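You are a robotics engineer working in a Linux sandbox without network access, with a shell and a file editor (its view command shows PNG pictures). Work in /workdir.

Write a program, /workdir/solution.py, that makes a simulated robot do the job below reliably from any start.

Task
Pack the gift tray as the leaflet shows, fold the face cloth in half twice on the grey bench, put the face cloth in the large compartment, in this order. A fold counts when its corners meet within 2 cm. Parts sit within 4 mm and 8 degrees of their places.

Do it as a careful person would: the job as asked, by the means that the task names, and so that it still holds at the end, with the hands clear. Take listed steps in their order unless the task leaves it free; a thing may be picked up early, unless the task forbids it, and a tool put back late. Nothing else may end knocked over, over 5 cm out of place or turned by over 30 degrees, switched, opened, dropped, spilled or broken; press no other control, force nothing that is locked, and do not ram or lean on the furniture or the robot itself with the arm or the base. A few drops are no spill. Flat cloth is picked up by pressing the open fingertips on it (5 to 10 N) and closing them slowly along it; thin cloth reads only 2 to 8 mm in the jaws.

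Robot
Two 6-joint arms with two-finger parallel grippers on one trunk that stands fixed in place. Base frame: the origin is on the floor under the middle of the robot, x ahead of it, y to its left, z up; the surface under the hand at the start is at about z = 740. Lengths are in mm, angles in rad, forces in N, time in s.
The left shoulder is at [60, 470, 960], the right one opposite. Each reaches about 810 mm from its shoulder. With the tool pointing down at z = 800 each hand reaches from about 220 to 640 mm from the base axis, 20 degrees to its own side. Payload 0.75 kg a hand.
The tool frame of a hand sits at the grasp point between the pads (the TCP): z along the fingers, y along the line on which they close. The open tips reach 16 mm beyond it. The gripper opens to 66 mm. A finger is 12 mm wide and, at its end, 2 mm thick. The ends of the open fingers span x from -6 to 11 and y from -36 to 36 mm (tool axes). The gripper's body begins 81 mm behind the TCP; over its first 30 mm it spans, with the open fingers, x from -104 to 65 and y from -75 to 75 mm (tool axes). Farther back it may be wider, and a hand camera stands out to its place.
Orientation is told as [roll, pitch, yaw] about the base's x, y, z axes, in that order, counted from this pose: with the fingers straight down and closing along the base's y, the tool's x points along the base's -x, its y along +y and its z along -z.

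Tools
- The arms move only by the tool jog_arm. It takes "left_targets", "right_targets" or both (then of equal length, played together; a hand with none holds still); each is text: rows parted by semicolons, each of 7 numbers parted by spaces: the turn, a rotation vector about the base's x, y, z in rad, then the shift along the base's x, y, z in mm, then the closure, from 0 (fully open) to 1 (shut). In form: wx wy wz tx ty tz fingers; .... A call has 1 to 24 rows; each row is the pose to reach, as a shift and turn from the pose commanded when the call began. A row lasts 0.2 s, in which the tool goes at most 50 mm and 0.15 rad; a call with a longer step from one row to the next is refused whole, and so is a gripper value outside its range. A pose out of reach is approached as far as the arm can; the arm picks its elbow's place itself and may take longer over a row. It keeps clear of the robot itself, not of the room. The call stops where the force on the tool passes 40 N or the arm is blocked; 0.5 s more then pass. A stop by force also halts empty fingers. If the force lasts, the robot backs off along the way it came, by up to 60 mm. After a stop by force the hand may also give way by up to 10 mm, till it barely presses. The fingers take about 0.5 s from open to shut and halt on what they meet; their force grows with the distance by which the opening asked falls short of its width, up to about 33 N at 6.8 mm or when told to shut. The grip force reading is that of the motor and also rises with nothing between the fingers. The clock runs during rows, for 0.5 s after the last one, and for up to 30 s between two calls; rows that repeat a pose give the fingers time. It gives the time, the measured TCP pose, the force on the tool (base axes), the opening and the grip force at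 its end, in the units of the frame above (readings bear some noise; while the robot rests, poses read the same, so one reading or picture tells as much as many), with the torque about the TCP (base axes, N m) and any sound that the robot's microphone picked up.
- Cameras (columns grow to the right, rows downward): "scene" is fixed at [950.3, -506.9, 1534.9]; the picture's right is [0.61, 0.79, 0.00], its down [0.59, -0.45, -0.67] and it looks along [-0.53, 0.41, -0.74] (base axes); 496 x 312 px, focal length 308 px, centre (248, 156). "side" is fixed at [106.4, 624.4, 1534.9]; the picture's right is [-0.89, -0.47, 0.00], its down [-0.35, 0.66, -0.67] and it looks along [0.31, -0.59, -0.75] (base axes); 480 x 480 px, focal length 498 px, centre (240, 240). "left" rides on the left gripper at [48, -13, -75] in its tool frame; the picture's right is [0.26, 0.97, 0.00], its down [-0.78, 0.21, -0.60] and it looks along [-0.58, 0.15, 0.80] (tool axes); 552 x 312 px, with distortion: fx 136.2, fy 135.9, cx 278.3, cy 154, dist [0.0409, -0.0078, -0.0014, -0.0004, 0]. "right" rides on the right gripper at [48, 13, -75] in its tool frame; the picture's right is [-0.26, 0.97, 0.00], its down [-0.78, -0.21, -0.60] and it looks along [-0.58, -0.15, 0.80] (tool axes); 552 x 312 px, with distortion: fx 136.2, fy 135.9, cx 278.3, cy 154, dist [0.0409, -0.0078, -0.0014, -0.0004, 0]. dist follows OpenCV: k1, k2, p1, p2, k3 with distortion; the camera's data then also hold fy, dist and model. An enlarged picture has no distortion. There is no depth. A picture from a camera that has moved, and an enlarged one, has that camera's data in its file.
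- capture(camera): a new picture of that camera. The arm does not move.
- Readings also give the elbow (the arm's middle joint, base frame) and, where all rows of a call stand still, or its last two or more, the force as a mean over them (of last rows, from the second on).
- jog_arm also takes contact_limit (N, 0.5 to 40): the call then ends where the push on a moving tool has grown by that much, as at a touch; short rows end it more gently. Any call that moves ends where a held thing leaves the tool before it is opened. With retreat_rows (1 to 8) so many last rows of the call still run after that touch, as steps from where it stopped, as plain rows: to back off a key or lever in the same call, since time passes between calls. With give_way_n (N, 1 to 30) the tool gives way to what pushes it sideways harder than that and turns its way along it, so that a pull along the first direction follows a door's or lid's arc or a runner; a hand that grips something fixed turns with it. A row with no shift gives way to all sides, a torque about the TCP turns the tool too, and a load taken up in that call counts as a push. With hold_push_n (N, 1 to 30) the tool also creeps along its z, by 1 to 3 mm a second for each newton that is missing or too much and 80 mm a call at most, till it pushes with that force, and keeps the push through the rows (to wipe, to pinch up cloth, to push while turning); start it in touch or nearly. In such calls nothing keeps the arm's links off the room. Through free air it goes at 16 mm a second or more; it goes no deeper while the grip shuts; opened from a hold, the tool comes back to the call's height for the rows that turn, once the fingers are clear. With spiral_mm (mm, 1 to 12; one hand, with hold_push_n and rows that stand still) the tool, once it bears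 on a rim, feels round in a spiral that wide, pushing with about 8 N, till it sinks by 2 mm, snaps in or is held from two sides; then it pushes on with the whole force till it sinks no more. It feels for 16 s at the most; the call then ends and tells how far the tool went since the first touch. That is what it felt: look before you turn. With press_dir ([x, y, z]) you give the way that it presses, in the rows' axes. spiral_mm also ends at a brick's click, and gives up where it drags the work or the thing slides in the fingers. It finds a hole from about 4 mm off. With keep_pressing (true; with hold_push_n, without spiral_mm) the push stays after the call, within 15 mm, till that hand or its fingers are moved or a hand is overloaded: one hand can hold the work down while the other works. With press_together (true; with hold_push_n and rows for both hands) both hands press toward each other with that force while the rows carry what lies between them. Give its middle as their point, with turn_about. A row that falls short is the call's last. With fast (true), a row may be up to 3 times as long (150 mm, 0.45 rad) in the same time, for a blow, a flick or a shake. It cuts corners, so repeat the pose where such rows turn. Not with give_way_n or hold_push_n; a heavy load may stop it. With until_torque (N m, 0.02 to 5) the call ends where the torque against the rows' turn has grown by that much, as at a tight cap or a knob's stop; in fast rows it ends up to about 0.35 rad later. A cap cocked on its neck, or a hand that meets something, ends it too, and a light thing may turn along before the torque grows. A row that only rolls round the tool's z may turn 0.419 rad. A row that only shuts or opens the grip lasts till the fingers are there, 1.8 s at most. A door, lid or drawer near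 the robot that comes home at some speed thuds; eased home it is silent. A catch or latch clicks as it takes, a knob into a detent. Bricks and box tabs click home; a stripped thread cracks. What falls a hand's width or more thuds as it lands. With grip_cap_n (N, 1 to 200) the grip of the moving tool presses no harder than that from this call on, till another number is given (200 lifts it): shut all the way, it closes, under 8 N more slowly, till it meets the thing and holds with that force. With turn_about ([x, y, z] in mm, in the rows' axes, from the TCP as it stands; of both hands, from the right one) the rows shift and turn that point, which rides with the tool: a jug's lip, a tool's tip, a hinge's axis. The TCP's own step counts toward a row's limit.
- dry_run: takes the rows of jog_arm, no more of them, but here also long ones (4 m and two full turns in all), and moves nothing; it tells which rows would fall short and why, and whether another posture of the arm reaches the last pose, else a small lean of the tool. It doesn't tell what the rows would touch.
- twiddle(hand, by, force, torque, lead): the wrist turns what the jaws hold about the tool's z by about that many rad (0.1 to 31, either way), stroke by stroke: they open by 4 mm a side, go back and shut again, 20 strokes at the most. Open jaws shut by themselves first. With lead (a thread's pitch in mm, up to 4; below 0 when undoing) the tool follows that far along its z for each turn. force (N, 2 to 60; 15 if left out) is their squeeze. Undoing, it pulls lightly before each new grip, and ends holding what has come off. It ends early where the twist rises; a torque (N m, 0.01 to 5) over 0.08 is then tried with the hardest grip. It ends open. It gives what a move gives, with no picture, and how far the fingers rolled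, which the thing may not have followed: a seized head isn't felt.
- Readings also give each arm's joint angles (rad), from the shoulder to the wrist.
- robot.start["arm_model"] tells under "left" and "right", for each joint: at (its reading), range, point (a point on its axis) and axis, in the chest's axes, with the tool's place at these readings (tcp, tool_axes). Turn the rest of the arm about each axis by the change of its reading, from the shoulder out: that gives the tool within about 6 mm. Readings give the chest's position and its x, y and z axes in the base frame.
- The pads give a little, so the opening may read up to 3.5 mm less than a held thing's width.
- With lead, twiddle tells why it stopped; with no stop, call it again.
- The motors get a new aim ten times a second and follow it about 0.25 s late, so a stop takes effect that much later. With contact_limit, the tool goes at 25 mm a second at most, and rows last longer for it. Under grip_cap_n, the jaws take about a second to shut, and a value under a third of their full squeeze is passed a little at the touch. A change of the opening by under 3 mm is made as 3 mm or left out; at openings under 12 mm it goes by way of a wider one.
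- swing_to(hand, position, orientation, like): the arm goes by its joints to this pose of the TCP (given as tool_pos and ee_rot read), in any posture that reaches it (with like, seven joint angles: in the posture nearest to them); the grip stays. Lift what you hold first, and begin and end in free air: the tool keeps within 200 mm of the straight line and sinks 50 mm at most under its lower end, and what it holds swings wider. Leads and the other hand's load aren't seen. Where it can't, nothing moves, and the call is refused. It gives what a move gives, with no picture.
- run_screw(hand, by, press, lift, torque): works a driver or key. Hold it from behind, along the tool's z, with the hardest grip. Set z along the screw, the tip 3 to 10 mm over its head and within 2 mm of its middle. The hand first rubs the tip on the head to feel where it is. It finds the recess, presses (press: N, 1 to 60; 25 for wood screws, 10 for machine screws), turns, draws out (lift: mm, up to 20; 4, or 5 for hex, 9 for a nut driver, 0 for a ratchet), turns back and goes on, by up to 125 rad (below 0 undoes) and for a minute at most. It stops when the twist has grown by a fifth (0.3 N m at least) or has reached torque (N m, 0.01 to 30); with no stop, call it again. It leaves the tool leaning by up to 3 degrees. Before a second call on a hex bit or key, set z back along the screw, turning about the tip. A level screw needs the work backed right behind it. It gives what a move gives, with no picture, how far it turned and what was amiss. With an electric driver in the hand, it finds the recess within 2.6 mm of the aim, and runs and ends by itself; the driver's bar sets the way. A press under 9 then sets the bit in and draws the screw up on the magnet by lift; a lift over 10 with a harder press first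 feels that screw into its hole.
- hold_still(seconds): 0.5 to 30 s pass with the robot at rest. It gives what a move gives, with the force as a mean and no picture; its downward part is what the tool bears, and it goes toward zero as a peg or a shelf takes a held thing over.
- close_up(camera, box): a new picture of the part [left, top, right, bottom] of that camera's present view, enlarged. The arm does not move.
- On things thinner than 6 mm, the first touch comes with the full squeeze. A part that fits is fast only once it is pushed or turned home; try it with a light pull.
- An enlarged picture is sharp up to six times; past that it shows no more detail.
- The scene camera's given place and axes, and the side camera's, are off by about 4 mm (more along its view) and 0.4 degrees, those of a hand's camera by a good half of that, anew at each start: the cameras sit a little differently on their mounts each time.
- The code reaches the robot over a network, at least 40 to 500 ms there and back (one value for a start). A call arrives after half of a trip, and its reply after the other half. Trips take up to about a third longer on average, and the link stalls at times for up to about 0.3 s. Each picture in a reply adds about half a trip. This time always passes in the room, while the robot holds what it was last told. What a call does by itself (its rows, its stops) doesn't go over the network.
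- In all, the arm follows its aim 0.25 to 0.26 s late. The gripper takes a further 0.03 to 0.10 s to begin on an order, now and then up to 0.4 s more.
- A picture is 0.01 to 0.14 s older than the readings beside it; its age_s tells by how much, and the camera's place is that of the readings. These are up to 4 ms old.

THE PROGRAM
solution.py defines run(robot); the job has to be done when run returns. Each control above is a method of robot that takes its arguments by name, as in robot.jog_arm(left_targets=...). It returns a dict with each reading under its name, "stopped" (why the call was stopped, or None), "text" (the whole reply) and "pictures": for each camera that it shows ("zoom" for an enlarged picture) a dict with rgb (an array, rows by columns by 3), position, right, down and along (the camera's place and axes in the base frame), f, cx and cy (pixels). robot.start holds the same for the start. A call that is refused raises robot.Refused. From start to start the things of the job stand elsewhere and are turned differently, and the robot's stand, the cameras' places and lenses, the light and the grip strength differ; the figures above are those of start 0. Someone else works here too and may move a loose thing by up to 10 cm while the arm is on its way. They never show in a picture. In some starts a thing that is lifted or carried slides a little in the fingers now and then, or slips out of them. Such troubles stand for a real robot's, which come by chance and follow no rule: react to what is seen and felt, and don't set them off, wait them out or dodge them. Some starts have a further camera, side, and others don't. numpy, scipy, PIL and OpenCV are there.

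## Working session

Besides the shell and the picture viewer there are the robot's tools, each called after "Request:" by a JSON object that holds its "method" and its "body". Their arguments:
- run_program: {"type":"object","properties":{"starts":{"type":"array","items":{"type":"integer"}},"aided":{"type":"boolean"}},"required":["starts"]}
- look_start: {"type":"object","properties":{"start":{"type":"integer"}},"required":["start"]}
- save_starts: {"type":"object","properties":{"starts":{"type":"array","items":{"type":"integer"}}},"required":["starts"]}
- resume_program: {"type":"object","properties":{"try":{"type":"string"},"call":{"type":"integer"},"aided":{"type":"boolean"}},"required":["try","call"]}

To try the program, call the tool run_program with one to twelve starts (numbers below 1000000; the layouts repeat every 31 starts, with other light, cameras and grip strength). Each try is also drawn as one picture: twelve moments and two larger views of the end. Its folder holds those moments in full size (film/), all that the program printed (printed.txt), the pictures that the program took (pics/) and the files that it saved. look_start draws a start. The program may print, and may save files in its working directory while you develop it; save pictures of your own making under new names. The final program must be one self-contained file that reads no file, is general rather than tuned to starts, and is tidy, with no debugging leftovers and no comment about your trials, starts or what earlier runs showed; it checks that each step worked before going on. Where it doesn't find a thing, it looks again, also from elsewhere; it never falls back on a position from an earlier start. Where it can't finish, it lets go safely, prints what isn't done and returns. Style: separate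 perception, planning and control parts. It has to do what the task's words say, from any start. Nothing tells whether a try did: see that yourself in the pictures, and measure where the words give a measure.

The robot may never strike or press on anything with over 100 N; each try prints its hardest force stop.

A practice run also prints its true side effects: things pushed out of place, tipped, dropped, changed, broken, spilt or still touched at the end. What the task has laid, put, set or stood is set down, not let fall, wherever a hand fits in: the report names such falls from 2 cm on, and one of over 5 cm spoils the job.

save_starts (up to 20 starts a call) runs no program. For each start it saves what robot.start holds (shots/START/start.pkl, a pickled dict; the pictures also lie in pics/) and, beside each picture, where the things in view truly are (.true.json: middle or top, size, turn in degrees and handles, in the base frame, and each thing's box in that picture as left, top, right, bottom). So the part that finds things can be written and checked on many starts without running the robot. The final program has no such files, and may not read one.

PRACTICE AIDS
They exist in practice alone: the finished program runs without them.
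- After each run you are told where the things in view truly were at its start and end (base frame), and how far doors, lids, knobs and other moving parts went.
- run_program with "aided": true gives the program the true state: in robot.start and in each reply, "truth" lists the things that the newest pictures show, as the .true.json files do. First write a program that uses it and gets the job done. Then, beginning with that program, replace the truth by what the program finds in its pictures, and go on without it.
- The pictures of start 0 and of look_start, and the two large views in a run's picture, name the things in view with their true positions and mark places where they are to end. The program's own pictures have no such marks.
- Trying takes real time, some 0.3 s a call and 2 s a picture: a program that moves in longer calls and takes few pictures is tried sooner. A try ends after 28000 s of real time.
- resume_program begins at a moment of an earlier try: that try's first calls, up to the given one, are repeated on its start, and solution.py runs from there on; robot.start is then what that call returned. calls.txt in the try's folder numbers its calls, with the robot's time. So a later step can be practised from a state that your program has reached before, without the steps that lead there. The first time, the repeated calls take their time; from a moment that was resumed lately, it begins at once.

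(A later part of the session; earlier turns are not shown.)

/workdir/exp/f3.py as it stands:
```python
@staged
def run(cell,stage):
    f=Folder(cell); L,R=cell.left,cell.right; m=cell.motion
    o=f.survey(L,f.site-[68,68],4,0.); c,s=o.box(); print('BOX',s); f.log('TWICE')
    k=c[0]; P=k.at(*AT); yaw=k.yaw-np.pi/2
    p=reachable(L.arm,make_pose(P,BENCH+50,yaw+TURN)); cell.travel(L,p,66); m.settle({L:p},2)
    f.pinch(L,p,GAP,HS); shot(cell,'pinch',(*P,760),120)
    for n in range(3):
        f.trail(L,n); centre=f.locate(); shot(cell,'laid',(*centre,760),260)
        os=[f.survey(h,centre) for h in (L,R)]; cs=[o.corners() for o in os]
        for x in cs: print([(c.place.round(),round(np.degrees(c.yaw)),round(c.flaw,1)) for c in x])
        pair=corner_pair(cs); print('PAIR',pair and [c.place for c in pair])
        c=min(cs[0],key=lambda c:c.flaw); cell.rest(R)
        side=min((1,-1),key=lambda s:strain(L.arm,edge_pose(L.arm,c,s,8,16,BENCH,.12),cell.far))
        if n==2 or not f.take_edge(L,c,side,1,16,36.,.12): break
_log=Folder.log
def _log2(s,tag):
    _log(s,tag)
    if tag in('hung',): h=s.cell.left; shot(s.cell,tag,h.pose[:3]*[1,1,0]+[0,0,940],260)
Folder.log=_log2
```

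```bash
cd /workdir && cat src/d_planning2.py && cat tools/final.sh tools/mkc.sh && cat exp/g1.py exp/g7.py exp/g5.py
```

```text
CLOTH = 272.0
LAYER = 6.0
SCOOP_LEAN = 0.82
OWN_SIDE = {"left": 1, "right": -1}


def reachable(arm, pose, way=None):
    """The pose, leaned that way, or else away from the shoulder, as far as it takes to reach it."""
    away = np.r_[0, 0, 0, 0, 0.02 * heading(arm.bearing(pose) if way is None else way)]
    while arm.stretch(pose) > REACH and norm(pose[4:]) < 1:
        pose = pose + away
    return turned_near(pose, arm)


def in_the_way(spots, shape, place, pose, gap, margin):
    """Which places lie within a margin of a part, or of where the fingers come down that take it in this pose."""
    x, y, _ = (apply(inverse(tool_frame(pose)), np.c_[spots, np.full(len(spots), pose[2])]) - FINGERTIPS).T
    return (distance_to(shape, place, spots) < margin) | ((abs(x) < 17 + margin) & (abs(y) < gap / 2 + 4 + margin))


def pinning_pose(arm, shape, place):
    """The pose of the left hand above the left end of a part, leaning so as to leave room on its right."""
    end = place[:2, 3] + 0.6 * (shape.size[0] - shape.size[1]) * np.sign(place[1, 0]) * place[:2, 0]
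    return reachable(arm, make_pose(end, BENCH + shape.size[2] + 14, -0.3, (0, -0.5)))


def clearing_slide(cloth, crowded, others, front, far):
    """A short slide that takes the cloth's places off one thing and not on to others; each is a shape and its place."""
    def crowding(shift):
        return sum(weight * (np.maximum(25 - distance_to(*thing, cloth + shift), 0) ** 2).sum()
                   for weight, thing in [(4, crowded)] + [(1, other) for other in others]
                   ) + (np.maximum(abs(cloth[:, 0] + shift[0] - (front + far) / 2) - (far - front) / 2, 0) ** 2).sum()

    return min((90 * heading(angle) for angle in np.arange(16) * np.pi / 8), key=crowding)


def fused_corners(seen):
    """The corners seen from two places, the clearest first.

    A corner that lies on the bench shows at the same place from both; the tip of a raised fold does not.
    """
    corners = [Corner(corner.place, corner.yaw, corner.flaw + 4) for corner in seen[0] + seen[1]]
    for first, second in itertools.product(*seen):
        apart = norm(first.place - second.place)
        if apart < 16:
            corners.append(Corner((first.place + second.place) / 2, first.yaw + wrap(second.yaw - first.yaw) / 2,
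                                  (first.flaw + second.flaw) / 2 + (apart / 8) ** 2))
    return sorted(corners, key=lambda corner: corner.flaw)


def corner_pair(corners, expected):
    """The likeliest two ends of one hem, anticlockwise, or None; expected are their places, if known."""
    choices = []
    for first, second in itertools.permutations(corners, 2):
        line = second.place - first.place
        bends = abs(wrap(np.array([first.yaw, second.yaw - np.pi / 2]) - angle_of(line)))
        if 160 < norm(line) < CLOTH + 25 and bends.max() < 1.25:
            cost = first.flaw + second.flaw + max(0.0, CLOTH - 25 - norm(line)) / 20 + (bends ** 2).sum()
            if expected is not None:
                cost += np.minimum(norm(expected - [first.place, second.place]), 100).sum() / 15
            choices.append((cost + abs(wrap(angle_of(line) - np.pi / 2)) / 2, first, second))
    return min(choices, key=lambda choice: choice[0])[1:] if choices else None


def is_far_hem(right, left):
    """Whether these corners end a hem that lies well spread on the far side of the cloth."""
    line = left.place - right.place
    return (norm(line) > 180 and abs(wrap(angle_of(line) - np.pi / 2)) < 1.0
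            and -0.35 < wrap(right.yaw) < 2.3 and -0.85 < wrap(left.yaw - np.pi) < 1.7)


def shift_into_reach(arms, ends, centre, front, beside):
    """A short shift of the cloth after which the right and the left arm reach two places on it; zero if they do now."""
    shifts = block(np.arange(-300, 301, 10), np.arange(-400, 401, 10), [0])[:, :2]
    ends = ends[np.argsort(ends[:, 1]), None] + shifts
    reaches = norm(ends - np.array([arm.shoulder[:2] for arm in arms])[:, None])
    room = np.min([*(REACH + 50 - reaches), *(reaches - 280), *(ends[..., 0] - front - 20), *(ends[..., 1] - beside - 47),
                   centre[0] + shifts[:, 0] - front - 40, centre[1] + shifts[:, 1] - beside - 80], axis=0)
    if room[np.argmin(norm(shifts))] >= 0:
        return np.zeros(2)
    return shifts[np.argmax(np.minimum(room, 45) - norm(shifts) / 5)]


def edge_pose(arm, corner, side, inside, back, z, lean):
    """A pose by the first (side -1) or second (side 1) end of a hem that closes along it.

    It lies inside from the side edge and back from the hem, and leans inward. The camera is toward the far side.
    """
    inward, backward = corner.yaw + np.pi / 2 * np.array([side > 0, side < 0])
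    place = corner.place + inside * heading(inward) + back * heading(backward)
    way = -np.sign(arm.shoulder[1])
    winding = min(3.3 - (3.3 - way * (backward - arm.bearing(place))) % np.pi, 2.92)
    return reachable(arm, make_pose(place, z, arm.bearing(place) + way * winding, lean * heading(inward)))


def hem_pose(arm, ends, side, span, back, height, lean):
    """The pose of the left (side 1) or right (side -1) of two hands that hold a hem so far back from two places."""
    line = unit(ends[1] - ends[0])
    backward = angle_of(line) + np.pi / 2
    place = (ends[0] + ends[1] + side * span * line) / 2 + back * heading(backward)
    return reachable(arm, make_pose(place, BENCH + height, backward, -0.25 * side * line - lean * heading(backward)))


def lies_straight(right, left):
    """Whether these two corners end a hem that lies stretched out across the bench."""
    line = left.place - right.place
    bends = wrap(np.array([np.pi / 2, right.yaw, left.yaw - np.pi / 2]) - angle_of(line))
    return abs(norm(line) - CLOTH) < 14 and abs(bends).max() < 0.17


def fold_ends(outline, across):
    """The places on the right and the left end of the once folded cloth that lie so far from its fold."""
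    corners, sides = outline.box()
    near = heading(corners[0].yaw + np.pi / 2)
    fold = [outline.edge_at(corners[3].at(0, share * sides[1]), near, 80, 20) for share in (0.22, 0.78)]
    way = unit(fold[1] - fold[0])
    middle = np.mean(fold, axis=0) + across * heading(angle_of(way) - np.pi / 2)
    return [outline.edge_at(middle + side * sides[1] / 2 * way, side * way, 50, 25) for side in (-1, 1)]


def scoop_pose(arm, place, inward, inside, gap, z):
    """A pose that leans toward a fold at this place, with the lower fingertip so far inside it and at the level z."""
    middle = place + (inside + gap / 2 * np.cos(SCOOP_LEAN)) * heading(inward)
    return reachable(arm, make_pose(middle, z + gap / 2 * np.sin(SCOOP_LEAN), inward - np.pi / 2,
                                    SCOOP_LEAN * heading(inward)), inward)


def trail_ends(hand, site, number):
    """Where a hanging cloth first touches the bench, and where the hand ends that draws it out."""
    ways = ([((-40, 330), (30, -30)), ((-80, 130), (190, 90)), ((30, -10), (-20, 350))] if hand == "left"
            else [((-80, 0), (170, -40))])
    return site + np.array(ways[number % len(ways)])


def is_folded(outline, folds):
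    """Whether the outline is that of the cloth with all its corners together after so many folds."""
    if outline.area < (CLOTH + 6 * (folds - 1)) ** 2 / 2 ** folds:
        return False
    sides = outline.box()[1]
    excess = sides - (CLOTH / 2, CLOTH / folds)
    if folds == 1 and outline.area / sides[1] < CLOTH / 2 - 4.5:
        return False
    return outline.area > (0.94 - 0.03 * folds) * sides.prod() and (excess < (18 if folds == 1 else 26, 24)).all()


def in_compartment(outline, tray):
    local = apply(inverse(tray), np.c_[outline.points, np.full(len(outline.points), BENCH)]) - LARGE_COMPARTMENT
    return bool((abs(local[:, :2]) < COMPARTMENT_SIZE / 2 + 3).all())
#!/bin/sh
cd /workdir; cat src/*.py | grep -v '#D$' | grep -v '^ *self\.log("' > ${1:-solution.py}; python3 -m py_compile ${1:-solution.py}
#!/bin/sh
cd /workdir
python3 - <<'PY'
import glob,pickle,zlib,base64,os
out=[]
for f in sorted(glob.glob('runs/*/ck_*.pkl'))[-12:]:
    d=pickle.load(open(f,'rb')); d['run']=f.split('/')[1]; out.append(d)
open('tmp/_cks.py','w').write('\nCKS=%r\n'%base64.b64encode(zlib.compress(pickle.dumps(out[::-1]))).decode())
PY
cat src/*.py exp/dbg.py exp/spy2.py tmp/_cks.py exp/ck.py "$@" > solution.py; python3 -m py_compile solution.py
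@staged
def run(cell,stage):
    f=Folder(cell); L,R=cell.left,cell.right; p=Packer(cell,f)
    try:
        if stage is None:
            cell.calibrate_cameras(); cell.survey_tray(); p.run(); cell.rest(L,R); ck_dump(cell,'packed')
        if stage=='hem':
            if f.fold_once(): f.folds=1
            else: f.let_go()
        if stage in('once','twice'): f.folds=1+(stage=='twice'); f.centre=f.site-[68,-68*(f.folds-1)]
        f.run(); shot(cell,'end',apply(cell.world.place_of(cell.tray),np.zeros(3)),190)
        if stage is None: p.run()
        print('ALL DONE')
    except Trouble as t: print('TROUBLE',t)
    cell.withdraw(); f.log('END')
_log=Folder.log
def _log2(s,tag):
    _log(s,tag)
    if tag=='HEM': ck_dump(s.cell,'hem')
    if tag in('STATE1','STATE2','FAILED','pair','hung'):
        c=[x for x in s.motion.robot.truth or [] if x['name']=='face cloth']
        shot(s.cell,tag,c[0]['centre'] if c else (*(s.site if s.centre is None else s.centre),760),260 if tag in('FAILED','hung') else 200)
Folder.log=_log2
def _after(name,stage):
    g=getattr(Folder,name)
    def h(s,*a):
        r=g(s,*a)
        if r: ck_dump(s.cell,stage)
        return r
    setattr(Folder,name,h)
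_after('fold_once','once'); _after('fold_twice','twice')
@staged
def run(cell,stage):
    f=Folder(cell); L,R=cell.left,cell.right; p=Packer(cell,f)
    try:
        if stage is None:
            cell.calibrate_cameras(); cell.survey_tray(); p.run(); cell.rest(L,R); ck_dump(cell,'packed')
        if stage=='hem':
            if f.fold_once(): f.folds=1
            else: f.let_go()
        if stage in('once','twice'): f.folds=1+(stage=='twice'); f.centre=f.site-[68,-68*(f.folds-1)]
        f.run(); shot(cell,'end',apply(cell.world.place_of(cell.tray),np.zeros(3)),190)
        if stage is None: p.run()
        print('ALL DONE')
    except Trouble as t: print('TROUBLE',t)
    cell.withdraw(); f.log('END')
_log=Folder.log
def _log2(s,tag):
    _log(s,tag)
    if tag=='HEM': ck_dump(s.cell,'hem')
    if tag in('STATE1','STATE2','FAILED','pair','hung'):
        c=[x for x in s.motion.robot.truth or [] if x['name']=='face cloth']
        shot(s.cell,tag,c[0]['centre'] if c else (*(s.site if s.centre is None else s.centre),760),260 if tag in('FAILED','hung') else 200)
Folder.log=_log2
def _after(name,stage):
    g=getattr(Folder,name)
    def h(s,*a):
        r=g(s,*a)
        if r: ck_dump(s.cell,stage)
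        return r
    setattr(Folder,name,h)
_after('fold_once','once'); _after('fold_twice','twice')
_scoop=Folder.scoop
def _scoop2(s,*a):
    s.UNDER=((12,52),(8,22),(26,58))[int(s.motion.robot.start['pictures']['scene']['position'][0]*10)%3]; print('VARIANT',s.UNDER)
    return _scoop(s,*a)
Folder.scoop=_scoop2
LIMIT[:]=[260,620]
@staged
def run(cell,stage):
    f=Folder(cell); L,R=cell.left,cell.right
    try:
        cell.calibrate_cameras(); cell.survey_tray(); f.run(); print('ALL DONE')
    except Trouble as t: print('TROUBLE',t)
    cell.withdraw(); f.log('END')
```

```bash
cd /workdir && cat an/f3.py an/reg3.py an/stow.py; cat tools/sum.sh tools/seq.sh; ls runs | tail -30
```

```text
import sys,glob,re,numpy as np
sys.argv,pats=sys.argv[:1],sys.argv[1:]
exec(open('an/tab.py').read())
def hands(l):
    return {m[0]:(np.array([float(x) for x in m[1].split()]),float(m[2]),float(m[3])) for m in re.findall(r'\| ([lr]) \[([^\]]*)\] o([\d.]+) Fz(-?\d+)',l)}
rows=[]
for pat in pats:
  for run in sorted(glob.glob('/workdir/runs/'+pat)):
    try: T,ev=states(run)
    except Exception: continue
    tags=[e[0] for e in ev]
    if 'arc' not in tags: continue
    i=tags.index('arc')
    if len(tags)<i+2 or tags[i+1]!='arc' or 'STATE2' not in tags or 'STATE1' not in tags[:i]: continue
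    s1=max(k for k in range(i) if tags[k]=='STATE1'); p=max(k for k in range(i) if tags[k]=='pinched')
    s2=[k for k in range(i,len(tags)) if tags[k]=='STATE2'][0]
    C=T[ev[s1][1]][0]
    L=np.argsort(C[:,1]); r=L[:2][np.argsort(C[L[:2],2])]; l=L[2:][np.argsort(C[L[2:],2])]; a,d,b,c=l[0],l[1],r[0],r[1]
    o=open(run+'/out.txt').read()
    fi=re.findall(r'  first \[(.*)\] ([\d.]+)',o)[1]; deg=float(fi[1]); first=np.array([float(x) for x in fi[0].split()]); way=np.array([np.cos(np.radians(deg)),np.sin(np.radians(deg))]); M=np.array([[way[1],-way[0]],way])
    last=np.array([float(x) for x in re.findall(r'  last \[(.*)\]',o)[0].split()])
    R=lambda v: M@v[:2]
    E=T[ev[i+1][1]][0]; H=hands(ev[i+1][2])['r']; S=T[ev[s2][1]][0]; P=T[ev[p][1]][0]; HD=hands(ev[p-1][2])['r']; HP=hands(ev[p][2])['r']; A=T[ev[i][1]][0]; HA=hands(ev[i][2])['r']
    top=float(re.search(r' 0\.\d+ (\d+)',ev[s2][2]).group(1))
    e=R((S[b]+S[c]-S[a]-S[d])/2); hl=R(H[0][:2]-last); ha=R(H[0]-(E[a]+E[d])/2)
    if abs(e[0])>30: continue
    reach=np.linalg.norm(H[0][:2]-[60,-470])
    row=dict(run=run[-12:],e=e,tab=e-ha,hl=hl,ha=ha,Rr=R(C[c]-C[b]),hb=R(HD[0]-C[b]),dz=HD[0][2]-740,F=HD[2],o1=HP[1],o2=H[1],slide=R(P[a]-C[a])[1],pb=R(P[b]-C[b]),bH=R(E[b]-H[0]),cH=R(E[c]-H[0]),top=top-740,reach=reach,Hz=H[0][2]-740,deg=deg,bite=R(HD[0][:2]-first)[1])
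    rows.append(row)
for row in sorted(rows,key=lambda r:r['tab'][1]):
    print(' '.join('%s %s'%(k,v if k=='run' else fmt(v) if np.ndim(v) else '%4.1f'%v if abs(v)<10 else '%d'%v) for k,v in row.items()))
import pickle; pickle.dump(rows,open('tmp/f3rows.pkl','wb'))
import pickle,numpy as np,itertools,sys
R0=pickle.load(open('/workdir/tmp/f3rows.pkl','rb'))
for sel in (('57_','58_','60_','67_'),('63_','64_'),('_',)):
  R=[r for r in R0 if any(s in r['run'] for s in sel)]
  Y=np.array([r['e']-r['hl'] for r in R])
  X=dict(slide=[r['slide'] for r in R],bite=[r['bite'] for r in R],reach=[r['reach'] for r in R],o1=[r['o1'] for r in R],o2=[r['o2'] for r in R],F=[r['F'] for r in R],dz=[r['dz'] for r in R],Hz=[r['Hz'] for r in R],deg=[r['deg'] for r in R],Ry=[r['Rr'][1] for r in R],Rx=[r['Rr'][0] for r in R],pbx=[r['pb'][0] for r in R],top=[r['top'] for r in R],hbx=[r['hb'][0] for r in R])
  print(sel,len(R),Y.mean(0).round(1),Y.std(0).round(1))
  for j in (0,1):
    out=[]
    for n in (1,2,3):
      for ks in itertools.combinations(X,n):
        A=np.c_[np.ones(len(R)),*[np.array(X[k])-np.mean(X[k]) for k in ks]]; H=A@np.linalg.pinv(A); res=(Y[:,j]-H@Y[:,j])/(1-np.diag(H))
        out.append((float(np.sqrt((res**2).mean()).round(2)),ks,(np.linalg.pinv(A)@Y[:,j]).round(2).tolist()))
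    for n in (1,2,3): [print('  ','xy'[j],o) for o in sorted([o for o in out if len(o[1])==n],key=lambda o:o[0])[:2]]
import sys,glob,re,numpy as np
sys.argv,pats=sys.argv[:1],sys.argv[1:]
exec(open('an/tab.py').read())
rows=[]
for pat in pats:
  for run in sorted(glob.glob('/workdir/runs/'+pat)):
    try: T,ev=states(run)
    except Exception: continue
    tags=[e[0] for e in ev]
    if 'scooped' not in tags or 'STATE1' not in tags: continue
    i=tags.index('scooped')
    if tags[i+1:i+7]!=['stow']*3+['opened','free','STATE2']: continue
    s1=max(k for k in range(i) if tags[k]=='STATE1'); s2=max(k for k in range(i) if tags[k]=='STATE2')
    C=T[ev[s1][1]][0]
    L=np.argsort(C[:,1]); r=L[:2][np.argsort(C[L[:2],2])]; l=L[2:][np.argsort(C[L[2:],2])]; a,d,b,c=l[0],l[1],r[0],r[1]
    row=[]
    for k in (s2,i-1,i,i+1,i+2,i+3,i+4,i+5):
        E=T[ev[k][1]][0]; row.append([*(E[d]-E[a])[:2],*(E[c]-E[b])[:2],*((E[c]+E[b]-E[a]-E[d])[:2]/2)])
    row=np.array(row); rows.append(row)
    print(run[-12:],re.findall('VARIANT.*',open(run+'/out.txt').read()),' '.join('%3d'%(r[1]+r[3]) for r in row),'| e_y',' '.join('%3d'%r[5] for r in row),'| e_x',' '.join('%3d'%r[4] for r in row), re.findall(r'o([\d.]+) Fz',ev[i][2])[-1], re.findall(r'o([\d.]+) Fz',ev[i+3][2])[-1])
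rows=np.array(rows); D=rows-rows[:,:1]
print('Lx Ly Cx Cy ex ey; STATE2 under scooped gate over in free'); print(np.median(D,0).round(1)); print(D.std(0).round(1)); print(rows[:,0].mean(0).round(1),rows[:,0].std(0).round(1))
#!/bin/sh
cd /workdir; date; python3 an/tab.py "$1*"
for r in runs/$1_*; do echo ${r#runs/} $(grep "^TROUBLE\|^Runtime\|^ALL DONE\|Error" $r/out.txt | cut -c1-60) $(tail -1 $r/out.txt) lost $(grep -c "^LOST" $r/out.txt) failed $(grep -c "^FAILED" $r/out.txt) pair $(grep -c "^pair  " $r/out.txt) $(grep "^HEM\|^STATE\|^REVIEW" $r/out.txt | awk '{print $1}' | sed 's/STATE//'); done
#!/bin/sh
cd /workdir; for r in runs/$1_*; do f=$r/out.txt; echo ${r#runs/} $(grep "^trailed\|^FAILED\|^HEM\|^STATE[12]\|^pair  \|^ALL\|^TROUB\|^dragged\|^TRIAL\|^COARSE\|^FOLDED\|^[A-Za-z]*Error: [^d]" $f | awk '{print $1 ($1=="FOLDED"?$2:"")}' | sed 's/STATE1//; s/STATE//; s/trailed/T/; s/FAILED/f/; s/pair/./; s/dragged/d/; s/HEM/H/; s/COARSE/C/; s/TRIAL\(.\)/[\1] /; s/FOLDED//' | tr -d '\n') $(grep "^END" $f | grep -o "SPREAD [0-9]*"); done
065_start1033
065_start1035
065_start1036
065_start1037
065_start1039
065_start1042
066_start1039
066_start343
066_start344
066_start345
066_start347
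066_start348
066_start356
066_start361
066_start374
066_start375
066_start376
066_start379
067_start1039
067_start620
067_start622
067_start623
067_start625
067_start626
067_start628
067_start630
067_start631
067_start632
067_start633
067_start634
```

```bash
cd /workdir && cat src/e_control.py src/z_main.py; cat exp/dbg.py exp/spy2.py exp/ck.py
```

```text
# ========================================================================= control

class Hand:
    """One arm's readings, and what is known of its commands."""

    FRICTION = np.array([4.0, 14.0, 7.5, 5.0, 6.0, 4.0]) / 1000
    SAG = np.array([0.0, 0.0, -22.0, 0.0, 11.0, 0.0]) / 1000
    WIDEST = 66.0

    def __init__(self, name, world, start):
        self.name, self.world, self.arm = name, world, world.arms[name]
        self.lead, self.pressing = np.zeros(6), None
        self.read(start)
        self.gap = self.opening if self.opening < self.WIDEST - 1 else self.WIDEST

    def read(self, reply):
        self.world.arm_moved(self.name, np.array(reply[self.name + "_joint angles"])[Arm.JOINTS])
        self.opening = self.world.openings[self.name] = reply[self.name + "_opening"]
        _, self.side_pull, self.push = reply[self.name + "_wrist_force"]

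    @property
    def tool(self):
        return self.world.tool(self.name)

    @property
    def pose(self):
        tool = self.tool
        return pose_of(tool, self.arm.bearing(tool[:3, 3]))

    def command(self):
        """The frame that the motors are thought to aim at."""
        if self.pressing is not None:
            return self.pressing
        return self.arm.tool_at(self.world.joints[self.name] + self.SAG + self.lead)

    def commands_for(self, poses):
        """Frames to command so that the tool passes these poses in spite of the joints' friction."""
        offsets = self.world.joint_offsets(self.name)
        joints = resting = self.world.joints[self.name]
        for pose in poses:
            joints = self.arm.joints_for(tool_frame(pose), joints + offsets) - offsets
            moving = abs(joints - resting) > 0.0012
            self.lead = np.where(moving, np.sign(joints - resting) * self.FRICTION, self.lead)
            resting = np.where(moving, joints, resting)
            yield self.arm.tool_at(resting + self.SAG + self.lead)


class Motion:
    """Moves the hands along paths of poses."""

    def __init__(self, robot, world):
        self.robot = robot
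        self.hands = {name: Hand(name, world, robot.start) for name in HANDS}

    def call(self, tool, **arguments):
        reply = getattr(self.robot, tool)(**arguments)
        for hand in self.hands.values():
            hand.read(reply)
        return reply

    def follow(self, paths, step=36.0, gaps=None, press=False, **options):
        """Takes each hand through its poses, in step with the other. Tells why it stopped, if it did.

        With press, the last pose lies beyond something on which the hand is to bear.
        """
        corners = {hand: np.array([hand.pose, *path]) for hand, path in paths.items()}
        legs = np.max([np.maximum(norm(np.diff(c[:, :3], axis=0)), 290 * norm(np.diff(c[:, 3:], axis=0)))
                       for c in corners.values()], axis=0)
        times = np.concatenate([k + np.linspace(0, 1, max(1, int(np.ceil(leg / step))) + 1)[1:]
                                for k, leg in enumerate(legs)])
        plans = {}
        for hand, poses in corners.items():
            dense = np.array([np.interp(times, np.arange(len(poses)), column) for column in poses.T]).T
            frames = [hand.command(), *hand.commands_for(dense)]
            gap = (gaps or {}).get(hand, hand.gap)
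            plans[hand] = list(zip(frames, np.linspace(hand.gap, gap, len(frames))))
            hand.pressing = frames[-1] if press else None
        return self.play(self.refined(plans), options)

    @staticmethod
    def refined(plans):
        """The plans with rows put in where a step would be too long."""
        result = {hand: plan[:1] for hand, plan in plans.items()}
        for k in range(1, len(next(iter(plans.values())))):
            steps = {hand: row_between(plan[k - 1][0], plan[k][0]) for hand, plan in plans.items()}
            count = int(max(max(norm(s[:3]) / 0.145, norm(s[3:]) / 48) for s in steps.values())) + 1
            for hand, step in steps.items():
                before = plans[hand][k - 1][0]
                result[hand] += [(frame(before[:3, 3] + step[3:] * share, turn(step[:3] * share) @ before[:3, :3]),
                                  plans[hand][k][1]) for share in np.arange(1, count + 1) / count]
        return result

    def play(self, plans, options):
        rows = len(next(iter(plans.values()))) - 1
        for part in np.array_split(np.arange(1, rows + 1), (rows + 23) // 24):
            targets = {}
            for hand, plan in plans.items():
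                targets[hand.name + "_targets"] = ";".join(
                    " ".join("%.4f" % value for value in
                             [*row_between(plan[part[0] - 1][0], plan[k][0]), 1 - plan[k][1] / Hand.WIDEST])
                    for k in part)
                hand.gap = plan[part[-1]][1]
            reply = self.call("jog_arm", **targets, **options)
            stopped = reply["stopped"] or ("out of reach" if "out of reach" in reply["text"] else None)
            if stopped:
                for hand in plans:
                    hand.lead, hand.pressing = np.zeros(6), None
                return stopped
        return None

    def settle(self, targets, within=1.5, tries=2):
        """Corrects a move's sideways miss; a small one with the wrist alone, which sticks least."""
        for _ in range(tries):
            paths = {}
            for hand, pose in targets.items():
                miss = pose - hand.pose
                if max(norm(miss[:2]), 80 * abs(miss[3])) > within:
                    paths[hand] = [swung(hand.pose, pose) if norm(miss[:2]) < 7 else pose]
            if not paths or self.follow(paths):
                return

    def sink(self, hand, depth, within=1.5, down=-UP, **options):
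        """Lowers the hand by a depth. Tells why it stopped, if it did."""
        start, way = hand.pose, np.r_[down, 0, 0, 0]
        stopped = self.follow({hand: [start + depth * way]}, step=7, **options)
        short = depth - (hand.pose - start) @ way
        if not stopped and short > within:
            stopped = self.follow({hand: [start + (depth - 0.35 * short) * way]}, **options)
        return stopped

    def set_jaws(self, gaps, rows=1, **options):
        """Brings the jaws to these gaps while the arms stand still."""
        for count in (rows, 1, 1):
            plans = {hand: [(np.eye(4), value) for value in np.linspace(hand.gap, gap, count + 1)]
                     for hand, gap in gaps.items()}
            if self.play(plans, options) != "out of reach":
                return

    def wait(self, seconds):
        self.call("hold_still", seconds=seconds)


def row_between(first, second):
    return np.r_[turn_vector(second[:3, :3] @ first[:3, :3].T), second[:3, 3] - first[:3, 3]]


def run(robot):
    cell = Cell(robot)
    folder = Folder(cell)
    packer = Packer(cell, folder)
    steps = [("finding the tray", cell.survey_tray), ("packing the tray", packer.run),
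             ("folding the face cloth and laying it in the large compartment", folder.run),
             ("checking the packed parts", packer.run)]
    try:
        cell.calibrate_cameras()
        while steps:
            steps[0][1]()
            steps.pop(0)
    except (Trouble, robot.Refused) as trouble:
        print("Not done: %s (%s)." % ("; ".join(name for name, _ in steps), trouble))
    cell.withdraw()


# ---- experiment helpers
import sys, time, pickle
from PIL import Image
np.set_printoptions(precision=2, suppress=True, linewidth=200)
D = np.radians
LIMIT = [1000, 1900]
class Spy:
    """wraps robot: logs calls, keeps truth"""
    def __init__(s, robot):
        s.r = robot; s.start = robot.start; s.Refused = robot.Refused; s.n = 0; s.truth = robot.start.get('truth'); s.log = []; s.t = robot.start.get('t', 0); s.t0 = time.time(); s.last = robot.start
    def __getattr__(s, name):
        def f(**k):
            if s.n > LIMIT[0] or time.time() - s.t0 > LIMIT[1]: raise RuntimeError('debug limit')
            r = getattr(s.r, name)(**k); s.n += 1
            if r.get('truth'): s.truth = r['truth']
            if 't' in r: s.t = r['t']
            if 'left_tool_pos' in r: s.last = r
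            s.log.append((s.n, name, k, {a: b for a, b in r.items() if a != 'pictures'}))
            if r.get('stopped'): print('STOP', s.n, r['stopped'])
            for l in r.get('text','').split('\n'):
                if 'out of reach' in l or 'short' in l or 'sound' in l: print('NOTE', s.n, l[:200])
            return r
        return f
    def thing(s, name, k=0): return [x for x in s.truth if x['name'] == name][k]
    def zoom(s, cam, P, radius, name):
        c = s.start['pictures'][cam]
        d = np.array(P) - c['position']; z = d @ c['along']
        u = c['cx'] + c['f'] * (d @ c['right']) / z; v = c['cy'] + c['f'] * (d @ c['down']) / z; r = c['f'] * radius / z
        H, W = c['rgb'].shape[:2]
        p = s.close_up(camera=cam, box=[float(x) for x in (max(0, u - r), max(0, v - r), min(W, u + r), min(H, v + r))])['pictures']['zoom']
        Image.fromarray(p['rgb']).save('z%03d_%s.png' % (s.n, name))
    def done(s):
        pickle.dump(s.log, open('log.pkl', 'wb')); print('real %.0f sim %.0f' % (time.time() - s.t0, s.t)); sys.stdout.flush()
class FakeWorld:
    def __init__(s, start, model):
        s.arms = {h: Arm(model[h], np.array([0, 0, 960.])) for h in HANDS}; s.joints = {}; s.openings = {}
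    def joint_offsets(s, h): return np.zeros(6)
    def tool(s, h): return s.arms[h].tool_at(s.joints[h])
_look=Eyes.look
def _spy_look(self,camera,points=None,margin=12):
    v=_look(self,camera,points,margin); v.n=self.robot.n; v.truth=self.robot.truth; return v
Eyes.look=_spy_look
def _draw(w,view,ths,mean,bp,k=2):
    im=cv2.resize((255*(view.rgb/255).clip(0,1)**.7).astype(np.uint8),None,fx=k,fy=k,interpolation=cv2.INTER_CUBIC)
    for P,u,n,o,*_ in w.edges(view,ths,mean,.5,bp):
        for a,b in zip(u,o): cv2.circle(im,(int((a[0]*k+k/2-.5)*8),int((a[1]*k+k/2-.5)*8)),9,(0,255,0) if abs(b)<1 else (255,255,0) if abs(b)<1.5 else (255,0,0),-1,cv2.LINE_AA,3)
    return im
_fit=World.fit; _cnt=[0]; FITS=[]
def _spy_fit(self,view,things,reaches,guess=None,by_pattern=True):
    m,S,q=_fit(self,view,things,reaches,guess,by_pattern); c=m-self.belief.mean; _cnt[0]+=1
    txt=''
    for t in things:
        if t.shape is FINGERS or not view.truth: continue
        own=t.base@nudge(self.part(t,m)); P=self.arms[t.holder].tool_at(self.joints[t.holder]+self.joint_offsets(t.holder,m))@own if t.holder else own
        cen=apply(P,np.array([0,0,t.shape.size[2]/2])); tr=[np.array(x['centre']) for x in view.truth if x['name']==t.shape.name]
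        if tr: txt+=' err %s'%(cen-min(tr,key=lambda x:norm(x-cen))).round(1)
    print('   fit n%d %s %s q=%s surprise %.0f%s'%(view.n,view.camera,[t.shape.name[-5:] for t in things],np.round(q,2),c@np.linalg.solve(self.belief.spread,c),txt)); sys.stdout.flush()
    Image.fromarray(_draw(self,view,things,m,by_pattern)).save('f%03d_%03d.jpg'%(view.n,_cnt[0]),quality=88)
    FITS.append((view.n,view.camera,view.focal,view.centre,[(t.shape.name,T,t.holder) for t,T in zip(things,self.to_camera(view,things,m))],None,q))
    return Fit(m,S,q)
World.fit=_spy_fit

# ---- checkpoints
def ck_dump(cell,stage):
    b=cell.motion.robot; w=cell.world; r=cell.motion.call('hold_still',seconds=0.5)
    names=[k for k in w.belief.blocks if not isinstance(k,Thing)]; idx=np.concatenate([w.belief.blocks[k] for k in names+[cell.tray]])
    s={k:v for k,v in b.start.items() if k not in('text','truth')}; s['pictures']={k:{a:(c.shape if a=='rgb' else c) for a,c in p.items()} for k,p in s['pictures'].items()}
    d=dict(t=r['t'],j=list(r['right_joint angles']),stage=stage,start=s,names=names,mean=w.belief.mean[idx],spread=w.belief.spread[np.ix_(idx,idx)],tray=cell.tray.base,
        contents=[(t.shape.name,p) for t,p in cell.tray.contents.items()],hands={n:(h.lead,h.gap,h.pressing) for n,h in cell.motion.hands.items()},n=b.n)
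    pickle.dump(d,open('ck_%s.pkl'%stage,'wb')); print('CHECKPOINT',stage,'own call',b.n,'t',r['t']); sys.stdout.flush()
def ck_load(robot):
    import base64,zlib
    now=robot.start; all_=pickle.loads(zlib.decompress(base64.b64decode(CKS)))
    d=min(all_,key=lambda d:abs(d['t']-now.get('t',0))+100*norm(np.array(d['j'])-now['right_joint angles']) if 't' in now else 0)
    b=Spy(robot); s=d['start']
    for p in s['pictures'].values(): p['rgb']=np.zeros(p['rgb'],np.uint8)
    b.start=s; cell=Cell(b); w=cell.world
    for h in cell.motion.hands.values(): h.read(now); h.lead,h.gap,h.pressing=d['hands'][h.name]
    w.belief=Belief()
    for k in d['names']+[cell.tray]: w.belief.fade(k,0,np.zeros(6))
    w.belief.mean,w.belief.spread=d['mean'],d['spread']; cell.tray.base=d['tray']
    shapes={x.name:x for x in(DISH,RACK,SOAP,LIGHT)}
    for n,p in d['contents']: cell.tray.contents[Thing(shapes[n])]=p
    print('RESUMED',d['run'],d['stage'],d['t'],now.get('t'))
    return b,cell,d['stage']
def _cor(s,tag=''):
    b=s.motion.robot; l=b.last; c=[x for x in b.truth or [] if x['name']=='face cloth']; txt=''
    if c:
        C=np.array(c[0]['own_corners']); txt='%s %s %s'%(C.astype(int).tolist(),c[0]['lies_open'],c[0]['top_z'])
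        d=norm(C[:,None,:2]-C[:,:2])
        if d.max()<90: o=np.argsort(C[:,2]); txt='%s rel %s %s %s SPREAD %.0f'%(C[o[0]].astype(int).tolist(),(C[o[1:]]-C[o[0]]).astype(int).tolist(),c[0]['lies_open'],c[0]['top_z'],d.max())
    print('%-8s n%d t%.0f'%(tag,b.n,b.t),txt,*['| %s %s o%.1f Fz%.0f'%(h.name[0],h.pose.round(1)[:3],h.opening,l[h.name+'_wrist_force'][2]) for h in s.hands[::-1] if h.pose[2]<1000 or h.opening<30]); sys.stdout.flush()
Folder.log=_cor
def shot(cell,name,P,r=170):
    b=cell.motion.robot; b.zoom('side' if 'side' in b.start['pictures'] else 'scene',P,r,name)
_outline=Folder.outline
def _spy_outline(s,hand,centre,radius,layers=1):
    keep=[]; look=s.eyes.look
    s.eyes.look=lambda *a,**k:(keep.append(look(*a,**k)),keep[-1])[1]
    try: o=_outline(s,hand,centre,radius,layers)
    finally: del s.eyes.look
    v=keep[0]; cam=s.world.camera(v); n=s.motion.robot.n
    pickle.dump((v.rgb.round().clip(0,255).astype(np.uint8),cam,v.focal,v.centre,v.truth),open('v%03d_%s.pkl'%(n,hand.name),'wb'))
    plan=Plan(centre-radius,centre+radius,radius/150); z=BENCH+LAYER*(layers+.5)/2
    im=np.nan_to_num(plan.drawn(v,cam,v.rgb,z)); im=np.ascontiguousarray((255*(im/255).clip(0,1)**.7).astype(np.uint8)[:300,:300])
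    for p,cl in zip(o.points,o.clear): im[tuple(((p-plan.low)/plan.cell).round().astype(int)[::-1].clip(0,299))]=(255,255,0) if cl else (255,0,0)
    for c in [x for x in v.truth or [] if x['name']=='face cloth']:
        for k,p in enumerate(c['own_corners']): cv2.circle(im,tuple(int(a) for a in (p[:2]-plan.low)/plan.cell),3,(255,0,0) if k>1 else (0,255,0),1)
    raw=cv2.resize((255*(v.rgb/255).clip(0,1)**.7).astype(np.uint8),(531,300))
    Image.fromarray(np.hstack([im.transpose(1,0,2)[::-1,::-1],raw])).save('o%03d_%s.jpg'%(n,hand.name),quality=90)
    return o
Folder.outline=_spy_outline
def staged(f):
    def run(robot):
        sys.stdout=open('out.txt','w')
        if robot.start.get('t',0)>1 or 'arm_model' not in robot.start: b,cell,stage=ck_load(robot)
        else: b=Spy(robot); cell=Cell(b); stage=None
        try: f(cell,stage)
        except Exception:
            import traceback; traceback.print_exc(file=sys.stdout)
        pickle.dump(FITS,open('fits.pkl','wb')); b.done()
    return run
```

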